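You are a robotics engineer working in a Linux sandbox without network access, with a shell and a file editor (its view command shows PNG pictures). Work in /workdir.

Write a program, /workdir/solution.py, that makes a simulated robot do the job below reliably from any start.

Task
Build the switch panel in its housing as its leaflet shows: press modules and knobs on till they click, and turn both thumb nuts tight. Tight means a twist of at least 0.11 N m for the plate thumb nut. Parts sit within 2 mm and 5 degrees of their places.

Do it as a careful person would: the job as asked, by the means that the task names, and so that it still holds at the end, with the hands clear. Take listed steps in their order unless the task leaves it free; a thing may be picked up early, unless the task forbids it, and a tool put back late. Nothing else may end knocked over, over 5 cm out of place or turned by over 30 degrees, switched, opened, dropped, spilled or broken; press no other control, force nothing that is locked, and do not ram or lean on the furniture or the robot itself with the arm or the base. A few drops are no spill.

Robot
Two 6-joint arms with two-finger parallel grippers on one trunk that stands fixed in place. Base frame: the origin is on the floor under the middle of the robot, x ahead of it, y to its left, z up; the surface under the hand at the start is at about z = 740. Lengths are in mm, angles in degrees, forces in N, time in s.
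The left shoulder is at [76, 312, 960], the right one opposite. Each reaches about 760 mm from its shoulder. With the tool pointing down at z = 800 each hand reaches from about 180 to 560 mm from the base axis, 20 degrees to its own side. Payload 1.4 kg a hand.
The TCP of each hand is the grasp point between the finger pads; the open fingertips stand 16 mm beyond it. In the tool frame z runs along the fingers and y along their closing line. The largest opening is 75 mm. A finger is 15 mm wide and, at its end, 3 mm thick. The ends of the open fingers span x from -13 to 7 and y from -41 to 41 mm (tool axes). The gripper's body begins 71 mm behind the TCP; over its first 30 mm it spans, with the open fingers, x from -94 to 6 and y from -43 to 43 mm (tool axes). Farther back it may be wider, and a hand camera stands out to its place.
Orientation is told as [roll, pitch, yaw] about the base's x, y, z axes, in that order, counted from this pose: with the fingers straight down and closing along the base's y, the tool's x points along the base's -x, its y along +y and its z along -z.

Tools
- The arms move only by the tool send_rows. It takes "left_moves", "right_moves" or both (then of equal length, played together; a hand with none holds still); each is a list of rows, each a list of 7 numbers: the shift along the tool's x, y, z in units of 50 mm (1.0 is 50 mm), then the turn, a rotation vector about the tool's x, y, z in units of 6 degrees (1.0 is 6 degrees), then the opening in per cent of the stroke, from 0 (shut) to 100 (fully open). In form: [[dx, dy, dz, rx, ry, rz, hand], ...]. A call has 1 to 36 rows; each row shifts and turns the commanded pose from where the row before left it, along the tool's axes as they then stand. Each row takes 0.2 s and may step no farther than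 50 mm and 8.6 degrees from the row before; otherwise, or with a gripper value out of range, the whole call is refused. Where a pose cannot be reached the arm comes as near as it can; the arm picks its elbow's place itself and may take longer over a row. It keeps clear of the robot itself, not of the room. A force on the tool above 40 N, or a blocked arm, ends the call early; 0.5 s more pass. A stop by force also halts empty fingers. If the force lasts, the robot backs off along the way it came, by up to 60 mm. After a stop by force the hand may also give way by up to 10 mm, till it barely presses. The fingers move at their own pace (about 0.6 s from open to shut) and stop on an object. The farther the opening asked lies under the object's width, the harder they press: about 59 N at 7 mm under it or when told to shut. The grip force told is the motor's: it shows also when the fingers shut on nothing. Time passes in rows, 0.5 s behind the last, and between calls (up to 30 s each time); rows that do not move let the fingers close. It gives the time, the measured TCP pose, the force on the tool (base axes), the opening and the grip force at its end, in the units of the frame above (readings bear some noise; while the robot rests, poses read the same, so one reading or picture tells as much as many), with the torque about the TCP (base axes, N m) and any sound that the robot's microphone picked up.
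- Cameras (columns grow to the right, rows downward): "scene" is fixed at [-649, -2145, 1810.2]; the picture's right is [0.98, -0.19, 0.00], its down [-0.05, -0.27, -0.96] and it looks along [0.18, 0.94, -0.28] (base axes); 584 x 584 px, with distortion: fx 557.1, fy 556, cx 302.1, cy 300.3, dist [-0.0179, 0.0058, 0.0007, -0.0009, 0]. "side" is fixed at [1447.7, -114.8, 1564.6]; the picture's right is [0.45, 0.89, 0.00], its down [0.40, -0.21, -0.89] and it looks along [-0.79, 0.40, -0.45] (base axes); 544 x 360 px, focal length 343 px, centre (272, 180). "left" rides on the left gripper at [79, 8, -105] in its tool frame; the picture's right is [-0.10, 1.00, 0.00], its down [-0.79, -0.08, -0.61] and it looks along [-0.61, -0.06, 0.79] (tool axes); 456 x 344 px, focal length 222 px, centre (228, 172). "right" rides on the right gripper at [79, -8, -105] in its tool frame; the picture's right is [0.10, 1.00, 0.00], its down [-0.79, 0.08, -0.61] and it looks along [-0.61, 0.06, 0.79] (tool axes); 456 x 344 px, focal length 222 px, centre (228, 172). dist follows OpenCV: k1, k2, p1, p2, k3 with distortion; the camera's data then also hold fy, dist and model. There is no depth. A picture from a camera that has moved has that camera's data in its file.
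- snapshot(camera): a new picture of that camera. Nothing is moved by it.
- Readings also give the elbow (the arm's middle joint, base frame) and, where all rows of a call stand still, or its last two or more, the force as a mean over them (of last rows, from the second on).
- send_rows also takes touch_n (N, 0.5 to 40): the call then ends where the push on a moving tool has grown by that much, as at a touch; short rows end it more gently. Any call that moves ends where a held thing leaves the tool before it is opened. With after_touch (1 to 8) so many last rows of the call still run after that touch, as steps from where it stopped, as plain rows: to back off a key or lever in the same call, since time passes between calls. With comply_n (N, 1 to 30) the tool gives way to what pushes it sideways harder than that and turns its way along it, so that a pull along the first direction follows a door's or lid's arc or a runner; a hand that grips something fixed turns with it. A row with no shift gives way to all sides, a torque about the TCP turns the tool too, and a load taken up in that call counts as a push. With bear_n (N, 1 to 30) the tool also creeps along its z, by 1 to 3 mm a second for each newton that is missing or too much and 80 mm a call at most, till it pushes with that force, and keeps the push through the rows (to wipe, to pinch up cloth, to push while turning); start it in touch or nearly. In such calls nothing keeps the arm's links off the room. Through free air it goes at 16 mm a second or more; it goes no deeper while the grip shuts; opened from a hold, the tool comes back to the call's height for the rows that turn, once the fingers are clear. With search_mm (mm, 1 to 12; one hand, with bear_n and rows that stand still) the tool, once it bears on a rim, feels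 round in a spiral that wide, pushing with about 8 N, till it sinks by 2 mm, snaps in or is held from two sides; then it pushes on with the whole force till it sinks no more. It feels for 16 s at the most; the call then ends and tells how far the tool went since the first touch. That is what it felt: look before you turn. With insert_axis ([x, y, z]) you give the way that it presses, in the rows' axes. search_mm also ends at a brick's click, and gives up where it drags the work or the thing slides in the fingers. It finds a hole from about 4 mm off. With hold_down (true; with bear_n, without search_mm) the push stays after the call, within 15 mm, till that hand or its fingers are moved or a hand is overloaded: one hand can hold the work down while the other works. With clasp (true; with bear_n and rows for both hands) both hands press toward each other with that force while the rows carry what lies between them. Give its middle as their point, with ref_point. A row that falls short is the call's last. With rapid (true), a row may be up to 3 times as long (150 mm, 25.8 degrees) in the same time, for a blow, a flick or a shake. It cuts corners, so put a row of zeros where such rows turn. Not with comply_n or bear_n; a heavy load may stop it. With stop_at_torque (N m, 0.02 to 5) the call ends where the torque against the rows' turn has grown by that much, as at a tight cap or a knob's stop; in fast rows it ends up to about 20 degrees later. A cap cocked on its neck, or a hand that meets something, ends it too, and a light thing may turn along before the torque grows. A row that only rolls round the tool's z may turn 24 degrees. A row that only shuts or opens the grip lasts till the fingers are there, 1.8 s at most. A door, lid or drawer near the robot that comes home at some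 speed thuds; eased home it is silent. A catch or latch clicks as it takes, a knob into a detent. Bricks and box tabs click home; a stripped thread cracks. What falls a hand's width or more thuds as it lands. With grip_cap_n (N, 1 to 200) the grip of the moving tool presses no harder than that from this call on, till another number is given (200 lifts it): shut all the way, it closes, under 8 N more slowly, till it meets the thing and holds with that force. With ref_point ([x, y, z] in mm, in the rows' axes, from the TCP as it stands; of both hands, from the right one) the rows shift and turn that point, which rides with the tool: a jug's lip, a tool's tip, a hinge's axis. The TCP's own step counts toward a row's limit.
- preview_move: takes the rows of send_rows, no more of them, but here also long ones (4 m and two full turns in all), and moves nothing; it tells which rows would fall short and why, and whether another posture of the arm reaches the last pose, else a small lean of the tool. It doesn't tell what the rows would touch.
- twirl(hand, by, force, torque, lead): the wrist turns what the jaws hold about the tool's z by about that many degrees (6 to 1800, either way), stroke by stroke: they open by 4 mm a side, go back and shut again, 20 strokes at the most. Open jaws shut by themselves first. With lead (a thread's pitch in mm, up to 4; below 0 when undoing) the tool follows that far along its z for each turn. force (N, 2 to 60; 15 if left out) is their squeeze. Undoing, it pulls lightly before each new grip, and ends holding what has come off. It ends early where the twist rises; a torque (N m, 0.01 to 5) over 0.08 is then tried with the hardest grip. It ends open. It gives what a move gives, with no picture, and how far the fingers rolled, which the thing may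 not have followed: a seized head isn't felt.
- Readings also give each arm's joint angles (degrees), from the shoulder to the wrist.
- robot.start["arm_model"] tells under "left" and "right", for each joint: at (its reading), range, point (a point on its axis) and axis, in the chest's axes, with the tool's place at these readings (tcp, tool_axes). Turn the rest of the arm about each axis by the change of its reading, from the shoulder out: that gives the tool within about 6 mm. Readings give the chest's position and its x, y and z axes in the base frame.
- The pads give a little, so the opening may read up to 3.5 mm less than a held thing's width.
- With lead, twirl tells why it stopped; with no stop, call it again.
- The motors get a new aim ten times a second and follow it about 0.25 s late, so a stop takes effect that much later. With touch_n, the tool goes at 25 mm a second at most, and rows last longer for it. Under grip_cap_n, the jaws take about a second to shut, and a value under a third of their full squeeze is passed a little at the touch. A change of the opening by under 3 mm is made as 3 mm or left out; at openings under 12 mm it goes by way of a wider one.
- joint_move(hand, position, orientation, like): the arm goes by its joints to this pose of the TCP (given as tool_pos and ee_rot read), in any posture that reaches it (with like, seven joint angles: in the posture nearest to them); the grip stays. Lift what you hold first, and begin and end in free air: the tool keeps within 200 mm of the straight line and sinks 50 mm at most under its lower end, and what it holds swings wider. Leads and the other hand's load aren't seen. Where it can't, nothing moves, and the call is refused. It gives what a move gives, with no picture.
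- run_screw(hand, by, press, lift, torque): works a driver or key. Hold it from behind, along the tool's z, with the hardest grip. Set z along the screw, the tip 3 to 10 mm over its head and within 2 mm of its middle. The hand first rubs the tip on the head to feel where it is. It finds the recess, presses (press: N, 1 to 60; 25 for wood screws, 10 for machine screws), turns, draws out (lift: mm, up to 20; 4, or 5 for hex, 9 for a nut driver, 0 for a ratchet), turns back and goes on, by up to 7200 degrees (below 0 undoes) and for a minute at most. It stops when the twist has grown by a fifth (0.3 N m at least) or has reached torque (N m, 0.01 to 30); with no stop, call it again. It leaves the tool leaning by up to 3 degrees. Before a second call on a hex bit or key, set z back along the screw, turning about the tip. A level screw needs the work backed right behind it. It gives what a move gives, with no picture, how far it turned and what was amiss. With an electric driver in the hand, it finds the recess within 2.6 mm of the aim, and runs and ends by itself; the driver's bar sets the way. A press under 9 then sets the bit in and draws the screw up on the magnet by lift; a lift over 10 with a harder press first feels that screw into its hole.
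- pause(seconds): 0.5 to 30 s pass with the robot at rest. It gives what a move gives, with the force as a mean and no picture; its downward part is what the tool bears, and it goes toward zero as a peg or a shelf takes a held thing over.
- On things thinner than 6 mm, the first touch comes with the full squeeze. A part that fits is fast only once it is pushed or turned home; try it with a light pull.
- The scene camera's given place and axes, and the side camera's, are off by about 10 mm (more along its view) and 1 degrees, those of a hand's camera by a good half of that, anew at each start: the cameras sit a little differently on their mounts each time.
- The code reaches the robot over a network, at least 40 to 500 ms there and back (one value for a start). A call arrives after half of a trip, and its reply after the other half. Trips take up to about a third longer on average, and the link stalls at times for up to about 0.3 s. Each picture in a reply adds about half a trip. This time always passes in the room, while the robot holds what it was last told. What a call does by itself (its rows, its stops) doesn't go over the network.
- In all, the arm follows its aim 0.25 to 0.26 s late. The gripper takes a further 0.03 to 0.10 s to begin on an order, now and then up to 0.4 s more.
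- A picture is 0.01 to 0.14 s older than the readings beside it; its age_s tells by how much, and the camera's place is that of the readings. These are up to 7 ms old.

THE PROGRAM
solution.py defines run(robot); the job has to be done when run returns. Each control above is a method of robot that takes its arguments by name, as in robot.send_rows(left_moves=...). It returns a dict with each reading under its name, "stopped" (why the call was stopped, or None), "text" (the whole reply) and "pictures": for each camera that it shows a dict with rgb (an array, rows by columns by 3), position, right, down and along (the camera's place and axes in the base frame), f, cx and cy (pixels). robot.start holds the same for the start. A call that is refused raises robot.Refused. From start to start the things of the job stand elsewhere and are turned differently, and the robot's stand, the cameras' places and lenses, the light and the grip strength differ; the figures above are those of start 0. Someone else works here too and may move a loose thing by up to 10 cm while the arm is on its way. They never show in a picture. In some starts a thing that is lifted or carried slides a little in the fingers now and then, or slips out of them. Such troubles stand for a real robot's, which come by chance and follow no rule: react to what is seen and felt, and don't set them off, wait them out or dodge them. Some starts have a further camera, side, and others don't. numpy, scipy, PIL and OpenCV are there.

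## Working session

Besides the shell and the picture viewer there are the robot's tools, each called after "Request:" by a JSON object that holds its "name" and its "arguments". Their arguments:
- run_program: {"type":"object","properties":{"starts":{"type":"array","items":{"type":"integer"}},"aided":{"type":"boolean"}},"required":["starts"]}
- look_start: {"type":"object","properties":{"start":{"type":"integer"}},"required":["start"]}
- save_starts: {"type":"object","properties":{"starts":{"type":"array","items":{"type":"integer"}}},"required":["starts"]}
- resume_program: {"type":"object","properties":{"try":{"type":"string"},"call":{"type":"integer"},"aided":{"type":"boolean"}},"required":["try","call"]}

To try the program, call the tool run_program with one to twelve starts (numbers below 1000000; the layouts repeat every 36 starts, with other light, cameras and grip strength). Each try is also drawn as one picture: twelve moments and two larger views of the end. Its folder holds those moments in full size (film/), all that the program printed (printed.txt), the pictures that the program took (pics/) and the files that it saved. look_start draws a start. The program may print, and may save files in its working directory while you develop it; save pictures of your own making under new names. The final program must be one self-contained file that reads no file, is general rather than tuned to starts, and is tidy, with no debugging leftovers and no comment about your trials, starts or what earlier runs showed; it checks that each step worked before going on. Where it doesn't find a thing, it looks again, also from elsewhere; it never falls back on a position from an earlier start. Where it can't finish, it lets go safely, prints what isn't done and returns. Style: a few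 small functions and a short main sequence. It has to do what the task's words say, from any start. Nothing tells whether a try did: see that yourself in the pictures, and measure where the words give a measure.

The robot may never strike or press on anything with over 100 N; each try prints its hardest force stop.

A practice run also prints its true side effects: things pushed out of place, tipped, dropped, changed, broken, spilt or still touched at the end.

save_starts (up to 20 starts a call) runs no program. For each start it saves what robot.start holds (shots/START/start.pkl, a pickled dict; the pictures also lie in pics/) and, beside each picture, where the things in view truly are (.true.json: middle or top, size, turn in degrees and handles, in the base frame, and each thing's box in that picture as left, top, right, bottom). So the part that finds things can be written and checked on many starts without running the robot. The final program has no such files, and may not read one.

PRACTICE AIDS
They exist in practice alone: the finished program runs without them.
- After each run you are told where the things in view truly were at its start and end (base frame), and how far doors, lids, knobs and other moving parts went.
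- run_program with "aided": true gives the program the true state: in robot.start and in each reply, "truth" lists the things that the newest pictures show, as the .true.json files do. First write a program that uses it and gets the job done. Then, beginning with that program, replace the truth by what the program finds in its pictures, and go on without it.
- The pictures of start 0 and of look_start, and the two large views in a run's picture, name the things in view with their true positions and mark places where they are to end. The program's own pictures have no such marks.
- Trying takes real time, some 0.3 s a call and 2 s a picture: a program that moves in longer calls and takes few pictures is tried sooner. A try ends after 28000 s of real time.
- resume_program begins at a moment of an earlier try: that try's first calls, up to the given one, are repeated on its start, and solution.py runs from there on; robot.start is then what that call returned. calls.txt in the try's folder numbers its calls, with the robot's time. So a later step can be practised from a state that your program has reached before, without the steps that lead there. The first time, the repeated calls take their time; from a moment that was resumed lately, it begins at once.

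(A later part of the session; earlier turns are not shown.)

```bash
cd /workdir; ls; ls dev; tail -30 solution.py; wc -l src/*.py
```

```text
dev
pics
runs
shots
solution.py
src
start0
tools_view.py
v
an1.py
an10.py
an11.py
an12.py
an13.py
an14.py
an2.py
an3.py
an4.py
an5.py
an6.py
an7.py
an8.py
an9.py
base0.py
brief.sh
build.sh
cal.pkl
cal.py
check.py
data.py
e1.py
e10.py
e11.py
e12.py
e13.py
e14.py
e15.py
e16.py
e17.py
e18.py
e19.py
e2.py
e20.py
e21.py
e3.py
e4.py
e5.py
e6.py
e7.py
e8.py
e9.py
f.pkl
f1.py
final.py
fitdev.py
h7.pkl
hooks.py
k1.py
k10.py
k11.py
k12.py
k13.py
k14.py
k15.py
k16.py
k17.py
k18.py
k19.py
k2.py
k20.py
k21.py
k22.py
k23.pkl
k23.py
k24.py
k25.py
k26.py
k27.py
k28.py
k29.py
k3.py
k30.py
k31.py
k32.py
k33.py
k4.py
k5.py
k6.py
k7.py
k8.py
k9.py
kin.py
last.py
lastsend.sh
lib.py
m1.py
m2.py
m3.py
m4.py
m5.py
m7.pkl
n1.py
n2.py
n3.py
n4.py
n5.py
n6.py
n7.py
n8.py
odd.py
p7.pkl
r1.py
r2.py
rec.sh
resume.py
s1.py
s2.py
s3.py
src_old
src_v2
src_v3
src_v4
src_v5
src_v6
sub.py
t.py
truth.py
vv.py
    panel=Panel()
    for p in panel.parts[:STATE.get('fitted',6)]: p.fitted=True
    for p,(place,score) in zip(panel.parts,STATE.get('places',[])): p.place,p.score=place,score
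    panel.stands=[pose((-135,y,-35)) for y in (-50,-95,-140,-192,-244)]+[pose((30,-215,-31))]
    return arms+[panel]
def drop(arms,panel,part,f):
    g=pick(arms,panel,part);arm=g.arm
    goal=over_seat(arm,part,-25,0,part.rim+40);d=gap(goal,arm.pose)
    arm.move(moved(arm.pose,d[:3]*f-[0,0,rng.uniform(0,70)*(f<.3)],d[3:]*f))
    arm.held,arm.weight=None,0;arm.grip=min(100.,(part.size+6)/.75)
    arm.move(moved(arm.pose,rng.normal(size=3)*[6,6,0]+[0,0,10],rng.normal(size=3)*3));arm.jaws(75)
    part.score,part.dropped=0,True
    note('DROPPED',part.name,f,(inv(arm.housing)@arm.pose)[:3,3])
def run(robot):
    global rng
    *arms,panel=restore(robot)
    rng=np.random.default_rng(SEED)
    try:
        for part in panel.parts:
            if not part.fitted:
                try:
                    drop(arms,panel,part,rng.choice([0,0,0.2,0.6,0.9]))
                    fit(arms, panel, part)
                except Failed as p:
                    note('FAILED',p)
    finally:
        save(*arms, panel)
    for arm in arms:
        park(arm)
SEED=2
   86 src/a_geom.py
   92 src/b_edges.py
  122 src/c_view.py
  216 src/d_arm.py
   64 src/e_find.py
  239 src/f_parts.py
   60 src/g_setup.py
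  322 src/h_handle.py
  240 src/i_fit.py
   27 src/j_main.py
 1468 total
```

Request:
{"name": "resume_program", "arguments": {"try": "041_start2032", "call": 309}}

```text
start 2032: the program ran to its end; ended at 3142 s after 1082 calls; force stops 0; side effects: none; picture: runs/045_start2032/film.png
truly, at the start (base frame, mm): brass cover plate middle [590.0, -185.0, 760.0], turned -90.0 degrees; black dimmer module middle [636.0, 266.0, 764.0], turned -102.0 degrees; white switch module middle [461.0, 319.0, 760.0], turned -116.0 degrees; blue dimmer module middle [369.0, 105.0, 764.0], turned -92.0 degrees; red switch module middle [552.0, 275.0, 760.0], turned -79.0 degrees; yellow dimmer module middle [571.0, 177.0, 764.0], turned -89.0 degrees; green switch module middle [403.0, 153.0, 760.0], turned -83.0 degrees; plate thumb nut middle [425.0, -6.0, 755.0], turned -90.0 degrees; plate thumb nut middle [414.0, -53.0, 755.0], turned -93.0 degrees; black dimmer knob middle [425.0, -110.0, 756.0], turned -90.0 degrees; blue dimmer knob middle [425.0, -162.0, 756.0], turned -90.0 degrees; yellow dimmer knob middle [423.0, -228.0, 756.0], turned -85.0 degrees
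truly, at the end (base frame, mm): brass cover plate middle [560.0, 30.0, 792.0], turned -89.0 degrees; black dimmer module middle [594.0, 61.0, 783.0], turned -90.0 degrees; white switch module middle [594.0, 30.0, 779.0], turned -90.0 degrees; blue dimmer module middle [594.0, -1.0, 783.0], turned -90.0 degrees; red switch module middle [526.0, 61.0, 779.0], turned -90.0 degrees; yellow dimmer module middle [526.0, 30.0, 783.0], turned -90.0 degrees; green switch module middle [526.0, -1.0, 779.0], turned -90.0 degrees; plate thumb nut middle [560.0, 90.0, 794.0], turned -82.0 degrees; black dimmer knob middle [576.0, 32.0, 805.0], turned 154.0 degrees; yellow dimmer knob middle [425.0, -206.0, 760.0], turned 39.0 degrees; copper lock lever middle [415.0, -530.0, 757.0], turned -90.0 degrees; black lock lever middle [470.0, -530.0, 757.0], turned -90.0 degrees; brass lock lever middle [525.0, -530.0, 757.0], turned -90.0 degrees; water pipe leaflet middle [420.0, 696.0, 873.0], turned 180.0 degrees
```

```bash
cd /workdir/dev; cat rec.sh; sh rec.sh 045_start2032 | cut -c1-200 | head -150
```

```text
grep -v "stroke\|^ *[0-9]* *[0-9]*  *\[\| press \|settle\|landed\| peck \| measure \| axis \| down " ../runs/$1/notes.txt | awk '{ if ($3=="spot") printf "  spot%s:%s(%d)t%d",$4,$5,$2,$NF; else if ($3=="survey") {if (($4" "$5)==cur) printf "  [sv%d %s %s %s %s t%d]",$2,$6,$7,$8,$9,$NF} else {if ($3=="=====") cur=$4" "$5; printf "\n%s",substr($0,1,110)} }'; echo
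  spot40:0.24(0)t0  spot23:0.25(1)t0  spot8:0.23(2)t0
 666   2 shut left 17.60
 675   2 DROPPED thumb nut 0.90 [-42.3 48.7 91.1]
 675   2 ===== thumb nut  [sv3 0.29 [-150. -84.7 -34.8] t0]  [sv4 0.36 [-146.6 -81.1 -37.6] t0]  spot40:0.35(5)t0  spot23:0.34(6)t0  spot8:0.32(7)t0
 731   7 shut left 17.60
1332  10  tight [1.4 1.5 1.4 1.1 1.3 3.8 1.5 3.7]
1340  11 is_down 0.74 0.63 [-0.2 -0.7 0.3 0.1 -0.2 0.6]  spot40:-0.38(12)t0  [sv28 0.05 [21.3 94.4 -28.4] t89]  [sv33 0.21 [-32.2 70.5 1.1] t0]  [sv34 0.25 [-31.7 67.7 1. t0]  [sv36 0.25 [-30.5 69.7 -
1528  41 shut right 16.50
1538  41 DROPPED thumb nut 0.00 [-44.4 68.5 87.4]
1538  41 ===== thumb nut  [sv43 0.24 [-32.3 70.3 2.2] t0]  [sv44 0.28 [-33.5 68.2 3. t0]  [sv47 0.28 [-31.7 70.4 3.2] t0]  spot40:0.21(55)t0  spot23:0.34(56)t0  spot8:0.31(57)t0
1662  57 shut right 16.50
2270  60  tight [1.2 1.8 1.1 1.3 2.4 3.6 1.5 4.2]
2278  61 is_down 0.90 0.82 [-0.1 -0.3 1.7 0.2 -0.1 -0. ]  spot40:0.24(62)t0  spot23:0.22(63)t0  spot8:0.26(64)t0
2305  64 shut right 22.80
2315  64 DROPPED yellow knob 0.00 [-146.9 -257.5 43.3]
2315  64 ===== yellow knob  [sv65 0.19 [-142.3 -239.7 -20.8] t85]  [sv69 0.36 [-131.4 -229.7 -27.3] t84]
2340  69 righting right 23 84.78 40.31 lean 55.00 -> [358.8 -326.3 740. ] 0.00 -5.00  spot40:0.10(70)t84
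2351  70 NOGRASP [-93.4 -206.4 -41.4] 84.85  [sv71 0.11 [-133.1 -233.4 -24.9] t84]  [sv75 0.13 [-133.4 -229.7 -24.7] t84]  [sv80 0.15 [-140.8 -243.5 -34.4] t0]  spot40:0.12(84)t84  [sv89 0.06 [-129.7 
2510 101 righting right 23 0.25 -0.70 lean 10.00 -> [440.3 -333.4 740. ] 0.11 -5.00  spot40:0.27(102)t84
2523 102 righting right 23 84.78 46.59 lean 10.00 -> [374.5 -327.6 752. ] 85.00 -5.00  spot40:0.24(103)t84
2531 103 righting right 17 84.79 67.93 lean 10.00 -> [366.3 -317.9 752. ] 85.00 85.00  spot40:0.31(104)t84
2540 104 righting right 17 84.83 13.65 lean 10.00 -> [366.3 -317.9 752. ] 85.00 85.00  spot40:0.17(105)t85
2549 105 righting right 23 85.20 -102.97 lean 10.00 -> [356.6 -326.1 752. ] 85.00 175.00  spot40:0.35(106)t84
2561 106 righting right 17 84.81 -96.35 lean 10.00 -> [366.3 -317.9 752. ] 85.00 -95.00  spot40:0.32(107)t84
2571 107 righting right 17 84.80 -151.27 lean 10.00 -> [366.3 -317.9 752. ] 85.00 -95.00  spot40:0.11(108)t85
2580 108 righting right 23 85.19 81.80 lean 10.00 -> [356.6 -326.1 752. ] 85.00 -5.00  spot40:0.30(109)t84
2592 109 righting right 17 84.83 90.92 lean 10.00 -> [366.3 -317.9 752. ] 85.00 85.00  spot40:0.26(110)t84
2601 110 righting right 23 84.79 35.08 lean 10.00 -> [374.5 -327.6 752. ] 85.00 -5.00  spot40:0.32(111)t84
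2609 111 righting right 17 84.78 61.29 lean 10.00 -> [366.3 -317.9 752. ] 85.00 85.00  spot40:0.26(112)t84
2618 112 righting right 17 84.84 7.68 lean 10.00 -> [364.8 -335.8 752. ] 85.00 -95.00  spot40:0.25(113)t84  spot23:0.25(114)t84
2633 114 righting right 23 84.85 99.44 lean 10.00 -> [374.5 -327.6 752. ] 85.00 -5.00  spot40:0.31(115)t84  spot23:0.28(116)t84  spot8:0.16(117)t84
2653 117 righting right 23 84.79 36.23 lean 10.00 -> [374.5 -327.6 752. ] 85.00 -5.00  spot40:0.18(118)t84
2662 118 righting right 17 84.78 58.91 lean 10.00 -> [366.3 -317.9 752. ] 85.00 85.00  spot40:0.18(119)t84
2671 119 righting right 23 84.85 2.51 lean 10.00 -> [374.5 -327.6 752. ] 85.00 -5.00  spot40:0.29(120)t84
2679 120 righting right 23 84.79 35.84 lean 10.00 -> [374.5 -327.6 752. ] 85.00 -5.00  spot40:0.24(121)t84
2687 121 FAILED the yellow knob could not be picked up  spot40:0.24(122)t0  spot23:0.26(123)t0  spot8:0.26(124)t0
2722 124 shut left 22.50
2731 124 DROPPED blue knob 0.60 [-59.1 -81.2 99.8]
2731 124 ===== blue knob  [sv125 0.38 [-32.8 -140.2 -47.8] t0]  spot40:0.36(126)t0  spot23:0.34(127)t0  spot8:0.30(128)t0
2764 128 shut left 22.50
2822 133 pressed -9.81 [1. -0.2 0.1 0. -0.5 -0. ] {'snap'}  spot40:0.24(134)t0  spot23:0.24(135)t0  spot8:0.28(136)t0
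2845 136 shut left 22.80
2855 136 DROPPED black knob 0.90 [1.7 33. 99.8]
2855 136 ===== black knob  [sv145 0.09 [15.6 -1. 23.7] t179]
2912 149 NOGRASP [15.6 -1. 23.7] 179.36  [sv151 0.03 [19.4 -2.8 21.4] t179]  [sv152 0.05 [16.8 -0.5 23.1] t179]
2968 162 NOGRASP [16.8 -0.5 23.1] 179.34  [sv165 0.02 [17.3 -1.2 22.5] t179]
3026 175 NOGRASP [17.3 -1.2 22.5] 179.30
3137 198 FAILED the black knob was not found
```

View /workdir/runs/045_start2032/film.png

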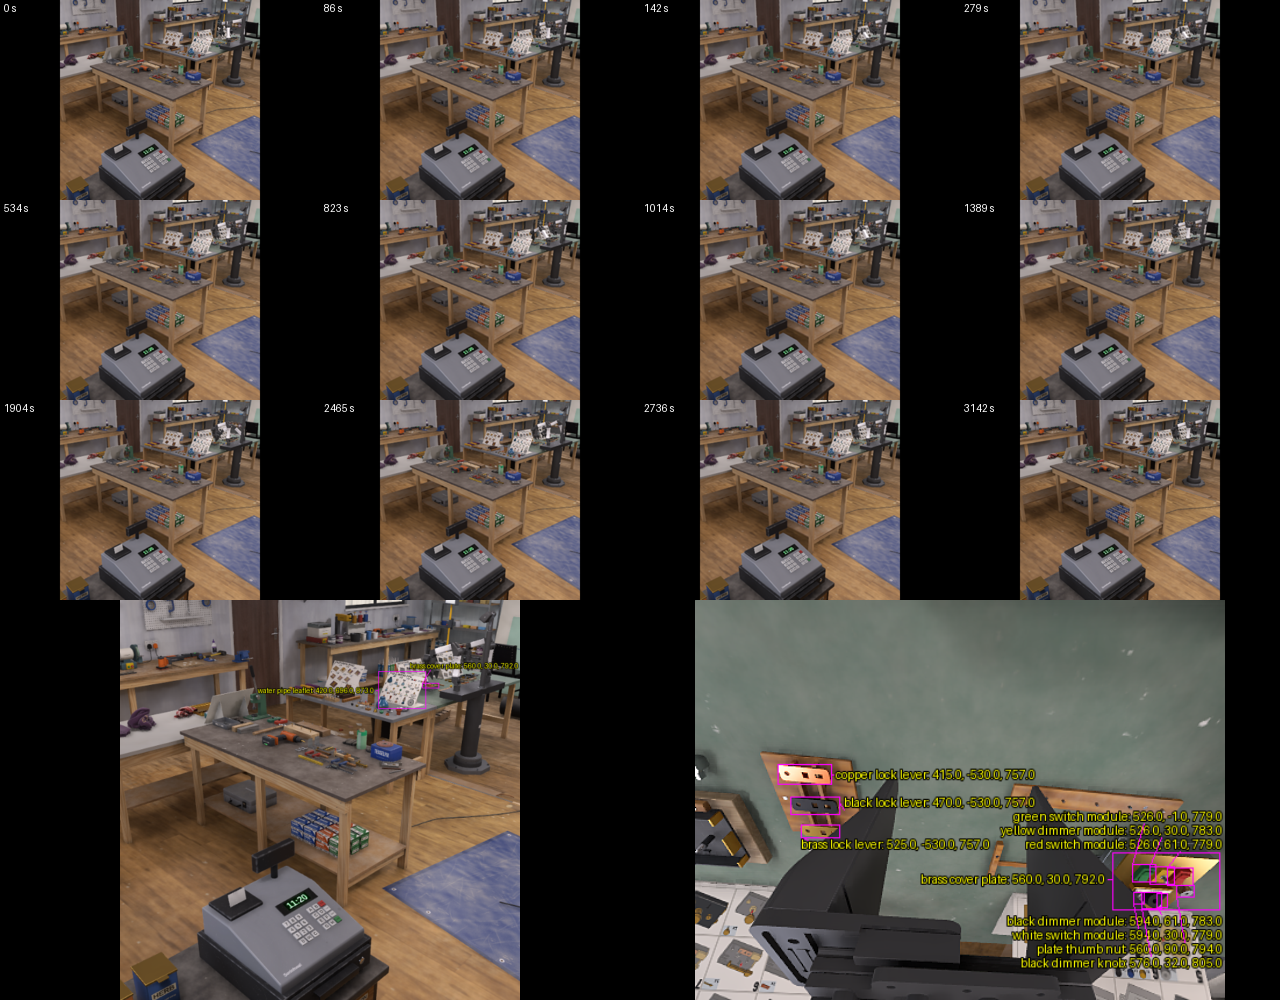

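```bash
cd /workdir/src; cat h_handle.py
```

```text
# ---------------------------------------------------------------- looking for parts

SURVEY = {"left": ((330, 230, 960, 0, 5), (430, 260, 960, 0, 28), (420, 120, 930, -25, 15),
                   (400, 330, 940, -25, 15), (330, 110, 940, 20, 10), (480, 150, 930, 15, 30),
                   (280, 170, 930, 0, -20)),
          "right": ((380, -120, 880, 0, 0), (420, -100, 930, 25, 15), (360, -30, 900, -15, 5),
                    (470, -170, 890, 0, 25), (350, -200, 900, 20, 5), (280, -130, 930, 0, -20))}


def lifted(T, z):
    """The tool pose T raised to the height z, where the wrist can no longer lean the hand back."""
    return moved(T, (0, 0, z - T[2, 3]), T[:3, 1] * min(-np.degrees(np.arcsin(T[2, 0])), 0))


def rise(arm, z=860):
    if arm.pose[2, 3] < z - 5:
        arm.move(lifted(arm.pose, z), step=20, rest=2, push=0)


def park(arm):
    goal = hand_at((300, 330 if arm.side == "left" else -330, 950))
    if norm(gap(goal, arm.pose)) > 30:
        rise(arm, 880)
        arm.grip = 100.0
        arm.move(goal)


def sole(arms, arm):
    """Gets the other arm out of this one's way."""
    for other in arms:
        if other is not arm:
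            park(other)
    return arm


def best_sighting(arm, part, options, expected):
    """How much better than sure the part is seen, and its place.

    Of several good sightings, the one most like the expected pose, or else nearest to the seat, counts.
    With no expected pose, a sighting counts for less where the part was missed before.
    """
    wish, pull, misses = (arm.housing @ pose(part.seat), 1e-4, part.misses) if expected is None else (expected, 1e-3, ())

    def worth(score, T):
        doubts = sum(norm(gap(arm.housing @ miss, T)[:2]) < 30 for miss in misses)
        return (score - part.sure + 0.1 * (part.dropped and part.is_round)) / 2 ** doubts, T

    def rank(option):
        score, T = option
        return min(score, part.ample) + (score > 0) - pull * (norm(gap(T, wish)[:3]) - 50 * max(T[:3, 2] @ wish[:3, 2], 0))
    score, T = max([worth(*option) for option in options], key=rank, default=(-1, wish))
    return score, inv(arm.housing) @ part.resting(twin(T, wish))


def sightings(arm, panel, parts, expected=None):
    """Takes a picture and looks for the parts in it, leaving out what is known to be something else."""
    view, dropped = arm.look(), parts[0].dropped
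    known = [] if expected is None else [parts[0].confirm(view, expected)]
    view.hide_boxes(arm.housing, LUGS if dropped else panel.solids())
    for other in panel.parts if dropped else ():
        if other.fitted and other.colour == parts[0].colour:
            view.hide_boxes(arm.housing, other.seated())
        elif not other.fitted and other.score > 0 and other.colour != parts[0].colour:
            view.hide_boxes(arm.housing @ other.place, other.solids)
    return [best_sighting(arm, part, part.spot(view, arm.housing, expected) + known, expected) for part in parts]


def survey(arm, panel, parts, stops=5):
    """Looks from one place, then from further ones until all the parts have been seen well."""
    rise(arm)
    arm.grip = 100.0
    for x, y, z, yaw, lean in SURVEY[arm.side][:stops]:
        if parts:
            arm.move(hand_at((x, y, z), yaw, lean))
            for part, (score, place) in zip(parts, sightings(arm, panel, parts)):
                if score > part.score:
                    part.score, part.place = score, place
                    note("survey", part.name, score, place[:3, 3], yaw_of(place), tilt_of(place))
        parts = [part for part in parts if part.score < part.ample]


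def search(arms, panel, part):
    """Looks for a part that is not where it was, first on the side where it was, at last on any face."""
    side = "left" if part.place is not None and part.place[1, 3] > -30 else "right"
    part.score = 0
    for _ in range(1 if part.dropped else 2):
        for arm in sorted(arms, key=lambda a: a.side != side):
            if part.score < part.ample:
                survey(sole(arms, arm), panel, [part], None)
        part.dropped |= part.score < part.ample
    if part.score <= 0:
        raise Failed(f"the {part.name} was not found")


def take_stock(arms, panel, part):
    """Forgets where the loose parts were and looks for the others; this one may now lie on any face."""
    others = [other for other in panel.parts if not other.fitted and other is not part]
    for other in others:
        other.score = 0
    for arm in arms:
        survey(sole(arms, arm), panel, others)
    part.score, part.dropped = 0, True


# ---------------------------------------------------------------- picking

ROOM = [(0, 0, 310, 1000, 0, 905), (0, 0, 3000, 3000, 0, BENCH + 1)]    # the robot's crossbeam, the bench
Grasp = namedtuple("Grasp", "arm pose size room")


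def bearing(arm, T):
    x, y = T[:2, 3] - arm.points[0, :2]
    return np.degrees(np.arctan2(y, x))


def facing(arm, part, place):
    """The part's pose in the base frame; one that is round from above is turned to face the shoulder."""
    T = arm.housing @ place
    return moved(T, turn=(0, 0, bearing(arm, T) - yaw_of(T))) if part.stands_round(T) else T


def seat_of(arm, part):
    return facing(arm, part, pose(part.seat))


def is_clear(arm, panel, part, tool, X):
    """Whether the tool's points X can come down to this pose with nothing but the part in their way."""
    things = [(np.eye(4), ROOM), (arm.housing, panel.solids())]
    things += [(arm.housing @ other.place, other.solids) for other in panel.parts
               if other.score > 0 and not other.fitted and norm(gap(other.place, part.place)[:2]) > 20]
    above = tool[:3, 3] + [0, 0, 5000]
    return all(in_sight(apply(inv(T), above), apply(inv(T) @ tool, X), boxes).all() for T, boxes in things)


def fitting_grasp(arms, panel, part):
    """The steepest grasp that is clear and reaches both the part and its seat without stretching the arm."""
    part.place = twin(part.place, np.eye(4))
    if tilt_of(part.place) > 20:
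        return None
    for elbow, leans in ((44, (32, 35, 38, 41, 44)), (32, (38, 41, 44, 47)), (24, (44, 47, 50, 53, 56))):
        for lean in leans:
            for arm in sorted(arms, key=lambda a: norm(seat_of(a, part)[:3, 3] - a.points[0])):
                seat, grasp = seat_of(arm, part), part.grasp(lean)
                places = [facing(arm, part, part.place), seat @ pose((0, 0, part.rim + 20))]
                places += [seat @ upright((0, 0, 0), s * part.swing) for s in (1, -1)]
                if (all(arm.reaches(T @ grasp, elbow) for T in places)
                        and is_clear(arm, panel, part, places[0] @ grasp, hand_points(part.size + part.room))):
                    return Grasp(arm, grasp, part.size, part.room)
    return None


def pinches(arm, panel, part):
    """All clear grasps that close level across the part's middle, each with how much it is to be avoided.

    The hand leans far only where it points away from the shoulder.
    """
    T, sight = facing(arm, part, part.place), line(arm.mount[:3, 3], (10, 0, 0), n=10)[:, :3]
    for axis, size in part.across.items():
        for spin in range(0, 360, 30 if part.stands_round(T) else 180) if abs(T[2, axis]) < 0.15 else ():
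            yaw = (np.degrees(np.arctan2(-T[0, axis], T[1, axis])) + spin + 180) % 360 - 180
            roll = abs(yaw - bearing(arm, T))
            leans = range(-30, 60, 5) if roll < 50 else range(-15, 30, 5) if roll < 97 else []
            for lean, short in grid(leans, [10, 13.5]):
                tool = hand_at(apply(T, (0, 0, part.middle)), yaw, lean) @ pose((0, 0, -short))
                if (arm.reaches(tool, 25) and arm.reaches(moved(tool, (0, 0, 50)), 25)
                        and is_clear(arm, panel, part, tool, np.vstack([hand_points(size + 20), sight]))):
                    yield Grasp(arm, inv(T) @ tool, size, 20), 3 * short + roll / 20 + 15 * (axis == 2), lean


def closing_line(grasp, part):
    return (facing(grasp.arm, part, part.place) @ grasp.pose)[:3, 1]


def free_spot(arm, panel, part):
    """A place with room on the bench, facing outward; for a tipped part, where the hand leans farthest."""
    places = panel.stands + [other.place for other in panel.parts if other is not part and other.place is not None]
    others = (arm.housing @ places)[:, :2, 3]
    outward, radius = 1 if arm.side == "left" else -1, 305 if tilt_of(part.place) > 20 else 380
    spots = [upright((*arm.points[0, :2], BENCH), a * outward) @ pose((radius, 0, 0)) for a in range(-20, 16, 5)]

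    def room(T):
        track = apply(T, grid(np.arange(-150, 91, 20), [0], [0]))
        return min(norm(track[:, None, :2] - others, axis=2).min(), 110)
    return max(spots, key=room)


def righting_grasp(arms, panel, part, steep, tried):
    """A grasp, and a pose to set the part down in, that leave it as upright and square as one move can.

    The closing lines of the grasps that were tried in vain are avoided.
    """
    options = []
    for arm in arms:
        spot = free_spot(arm, panel, part)
        for grasp, cost, lean in pinches(arm, panel, part):
            cost += abs(lean - 10) * (3 if steep else 0.1) + norm(gap(spot, arm.housing @ part.place)[:3]) / 100
            cost += sum(50 * (closing_line(grasp, part) @ y) ** 4 for y in tried[1:])
            for new in range(-30, 60, 5):
                T = hand_at((0, 0, 0), 0, new) @ inv(grasp.pose)
                T, rest = moved(T, (0, 0, -part.lowest(T))), part.resting(T)
                fall, askew = norm(gap(rest, T)[3:]), abs((yaw_of(rest) + 90) % 180 - 90) * (tilt_of(rest) < 20)
                if fall < 17:
                    options.append((cost + tilt_of(rest) + fall + askew / 2 + abs(new - 10) / 10, grasp, spot @ T))
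    for _, grasp, T in sorted(options, key=lambda option: option[0]):
        tool = T @ grasp.pose
        if grasp.arm.reaches(tool, 25) and is_clear(grasp.arm, panel, part, tool, hand_points(grasp.size + 10)):
            return grasp, T
    return None


def is_there(arm, panel, part, slack, shaded=False):
    """Looks at the part again and updates its place. Whether it lies about as it did.

    Shaded between the fingers it may not show; then the last sighting stands.
    """
    T = facing(arm, part, part.place)
    score, place = sightings(arm, panel, [part], T)[0]
    if score > 0 or not shaded:
        part.score, part.place = score, place
    change = gap(facing(arm, part, part.place), T)
    note("spot", slack, score, change, tilt_of(part.place))
    return part.score > 0 and norm(change[:3]) < slack and norm(change[3:]) < 15


def approach(grasp, panel, part):
    """Brings the open fingers round the part, looking on the way. Whether that worked."""
    arm, hover = grasp.arm, (2, grasp.room / 6, 3, 2, 2, 2)

    def goal(height=0):
        return moved(facing(arm, part, part.place) @ grasp.pose, (0, 0, height))
    arm.anchor()
    arm.grip = 100.0
    for height in (65, 30):
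        back = moved(goal(height), goal()[:3, 0] * [0.5, 0.5, 0] * height)
        if not (arm.move(back if is_clear(arm, panel, part, back, hand_points(75)) else goal(height))
                and is_there(arm, panel, part, 8 + height // 2)):
            return False
    arm.grip = min(100.0, (grasp.size + grasp.room) / 0.75)
    if not arm.move(goal(30), goal(20), step=10):
        return False
    arm.settle(goal(), hover, height=16)
    if part is panel.plate:
        if not is_there(arm, panel, part, 9):
            return False
        arm.settle(goal(), hover, height=16)
    arm.land(goal(), (0, 0, 0), -1)
    note("down", NUDGES[-1], gap(arm.pose, goal()), "tilt", 180 - tilt_of(goal()))
    if gap(arm.pose, goal())[2] > 7:
        return False
    arm.settle(goal(), (1.5, 1, 2, 1.5, 2, 1.5))
    if not is_there(arm, panel, part, 8, shaded=True):
        return False
    arm.settle(goal(), (1, 0.7, 1.2, 1.5, 2, 1))
    note("settle", NUDGES[-1])
    return True


def take(grasp, panel, part, slack):
    """Grips the part, checks its width between the fingers and lifts it. Whether that worked."""
    arm = grasp.arm
    if approach(grasp, panel, part):
        held = inv(arm.pose) @ facing(arm, part, part.place)
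        arm.jaws(0, grip_cap_n=200)
        note("shut", arm.side, arm.width)
        if abs(arm.width - grasp.size) < slack:
            arm.held, arm.weight = held, part.weight
            rise(arm, 875)
            return True
        arm.jaws(grasp.size + grasp.room)
    rise(arm)
    return False


def let_go(arm, part):
    if arm.held is not None:
        part.place = inv(arm.housing) @ part.resting(arm.pose @ arm.held)
    arm.held, arm.weight, arm.bumps = None, 0, 0
    arm.jaws(arm.width + 8)
    T = moved(arm.pose, arm.pose[:3, 2] * [-7, -7, 0] + [0, 0, 25])
    arm.move(T, lifted(T, T[2, 3] + 35), step=10, push=0)


def set_down(arm, part, T):
    """Sets the held part down in the pose T."""
    goal = T @ inv(arm.held)
    rise(arm, 875)
    arm.move(lifted(goal, 875), moved(goal, (0, 0, 20)), step=20)
    arm.settle(goal, height=12)
    arm.land(goal, (0, 0, 0), 2)
    let_go(arm, part)


def pick(arms, panel, part):
    """Takes the part from wherever it lies now, righting it first if need be. Returns the grasp."""
    part.misses, tried = [], []
    for _ in range(20):
        if len(part.misses) == 3:
            take_stock(arms, panel, part)
        if part.score <= 0:
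            search(arms, panel, part)
        steep = len(part.misses) > 2 and bool(part.across)
        part.misses.append(part.place)
        if not steep and (grasp := fitting_grasp(arms, panel, part)):
            sole(arms, grasp.arm)
            if part is panel.plate:
                rehearse(grasp, panel, part)
            if take(grasp, panel, part, 2.5):
                return grasp
        elif plan := righting_grasp(arms, panel, part, steep, tried):
            grasp, T = plan
            tried.append(closing_line(grasp, part))
            note("righting", grasp.arm.side, grasp.size, tilt_of(part.place), yaw_of(part.place), "lean", 180 - tilt_of(grasp.arm.housing @ part.place @ grasp.pose), "->", T[:3, 3], tilt_of(T), yaw_of(T))
            sole(arms, grasp.arm)
            if take(grasp, panel, part, 2.5 if part.is_round else 5.5):
                set_down(grasp.arm, part, T)
                part.stand, part.misses, tried = 0, [], []
        else:
            note("NOGRASP", part.place[:3, 3], tilt_of(part.place))
            part.score = 0
    raise Failed(f"the {part.name} could not be picked up")
```

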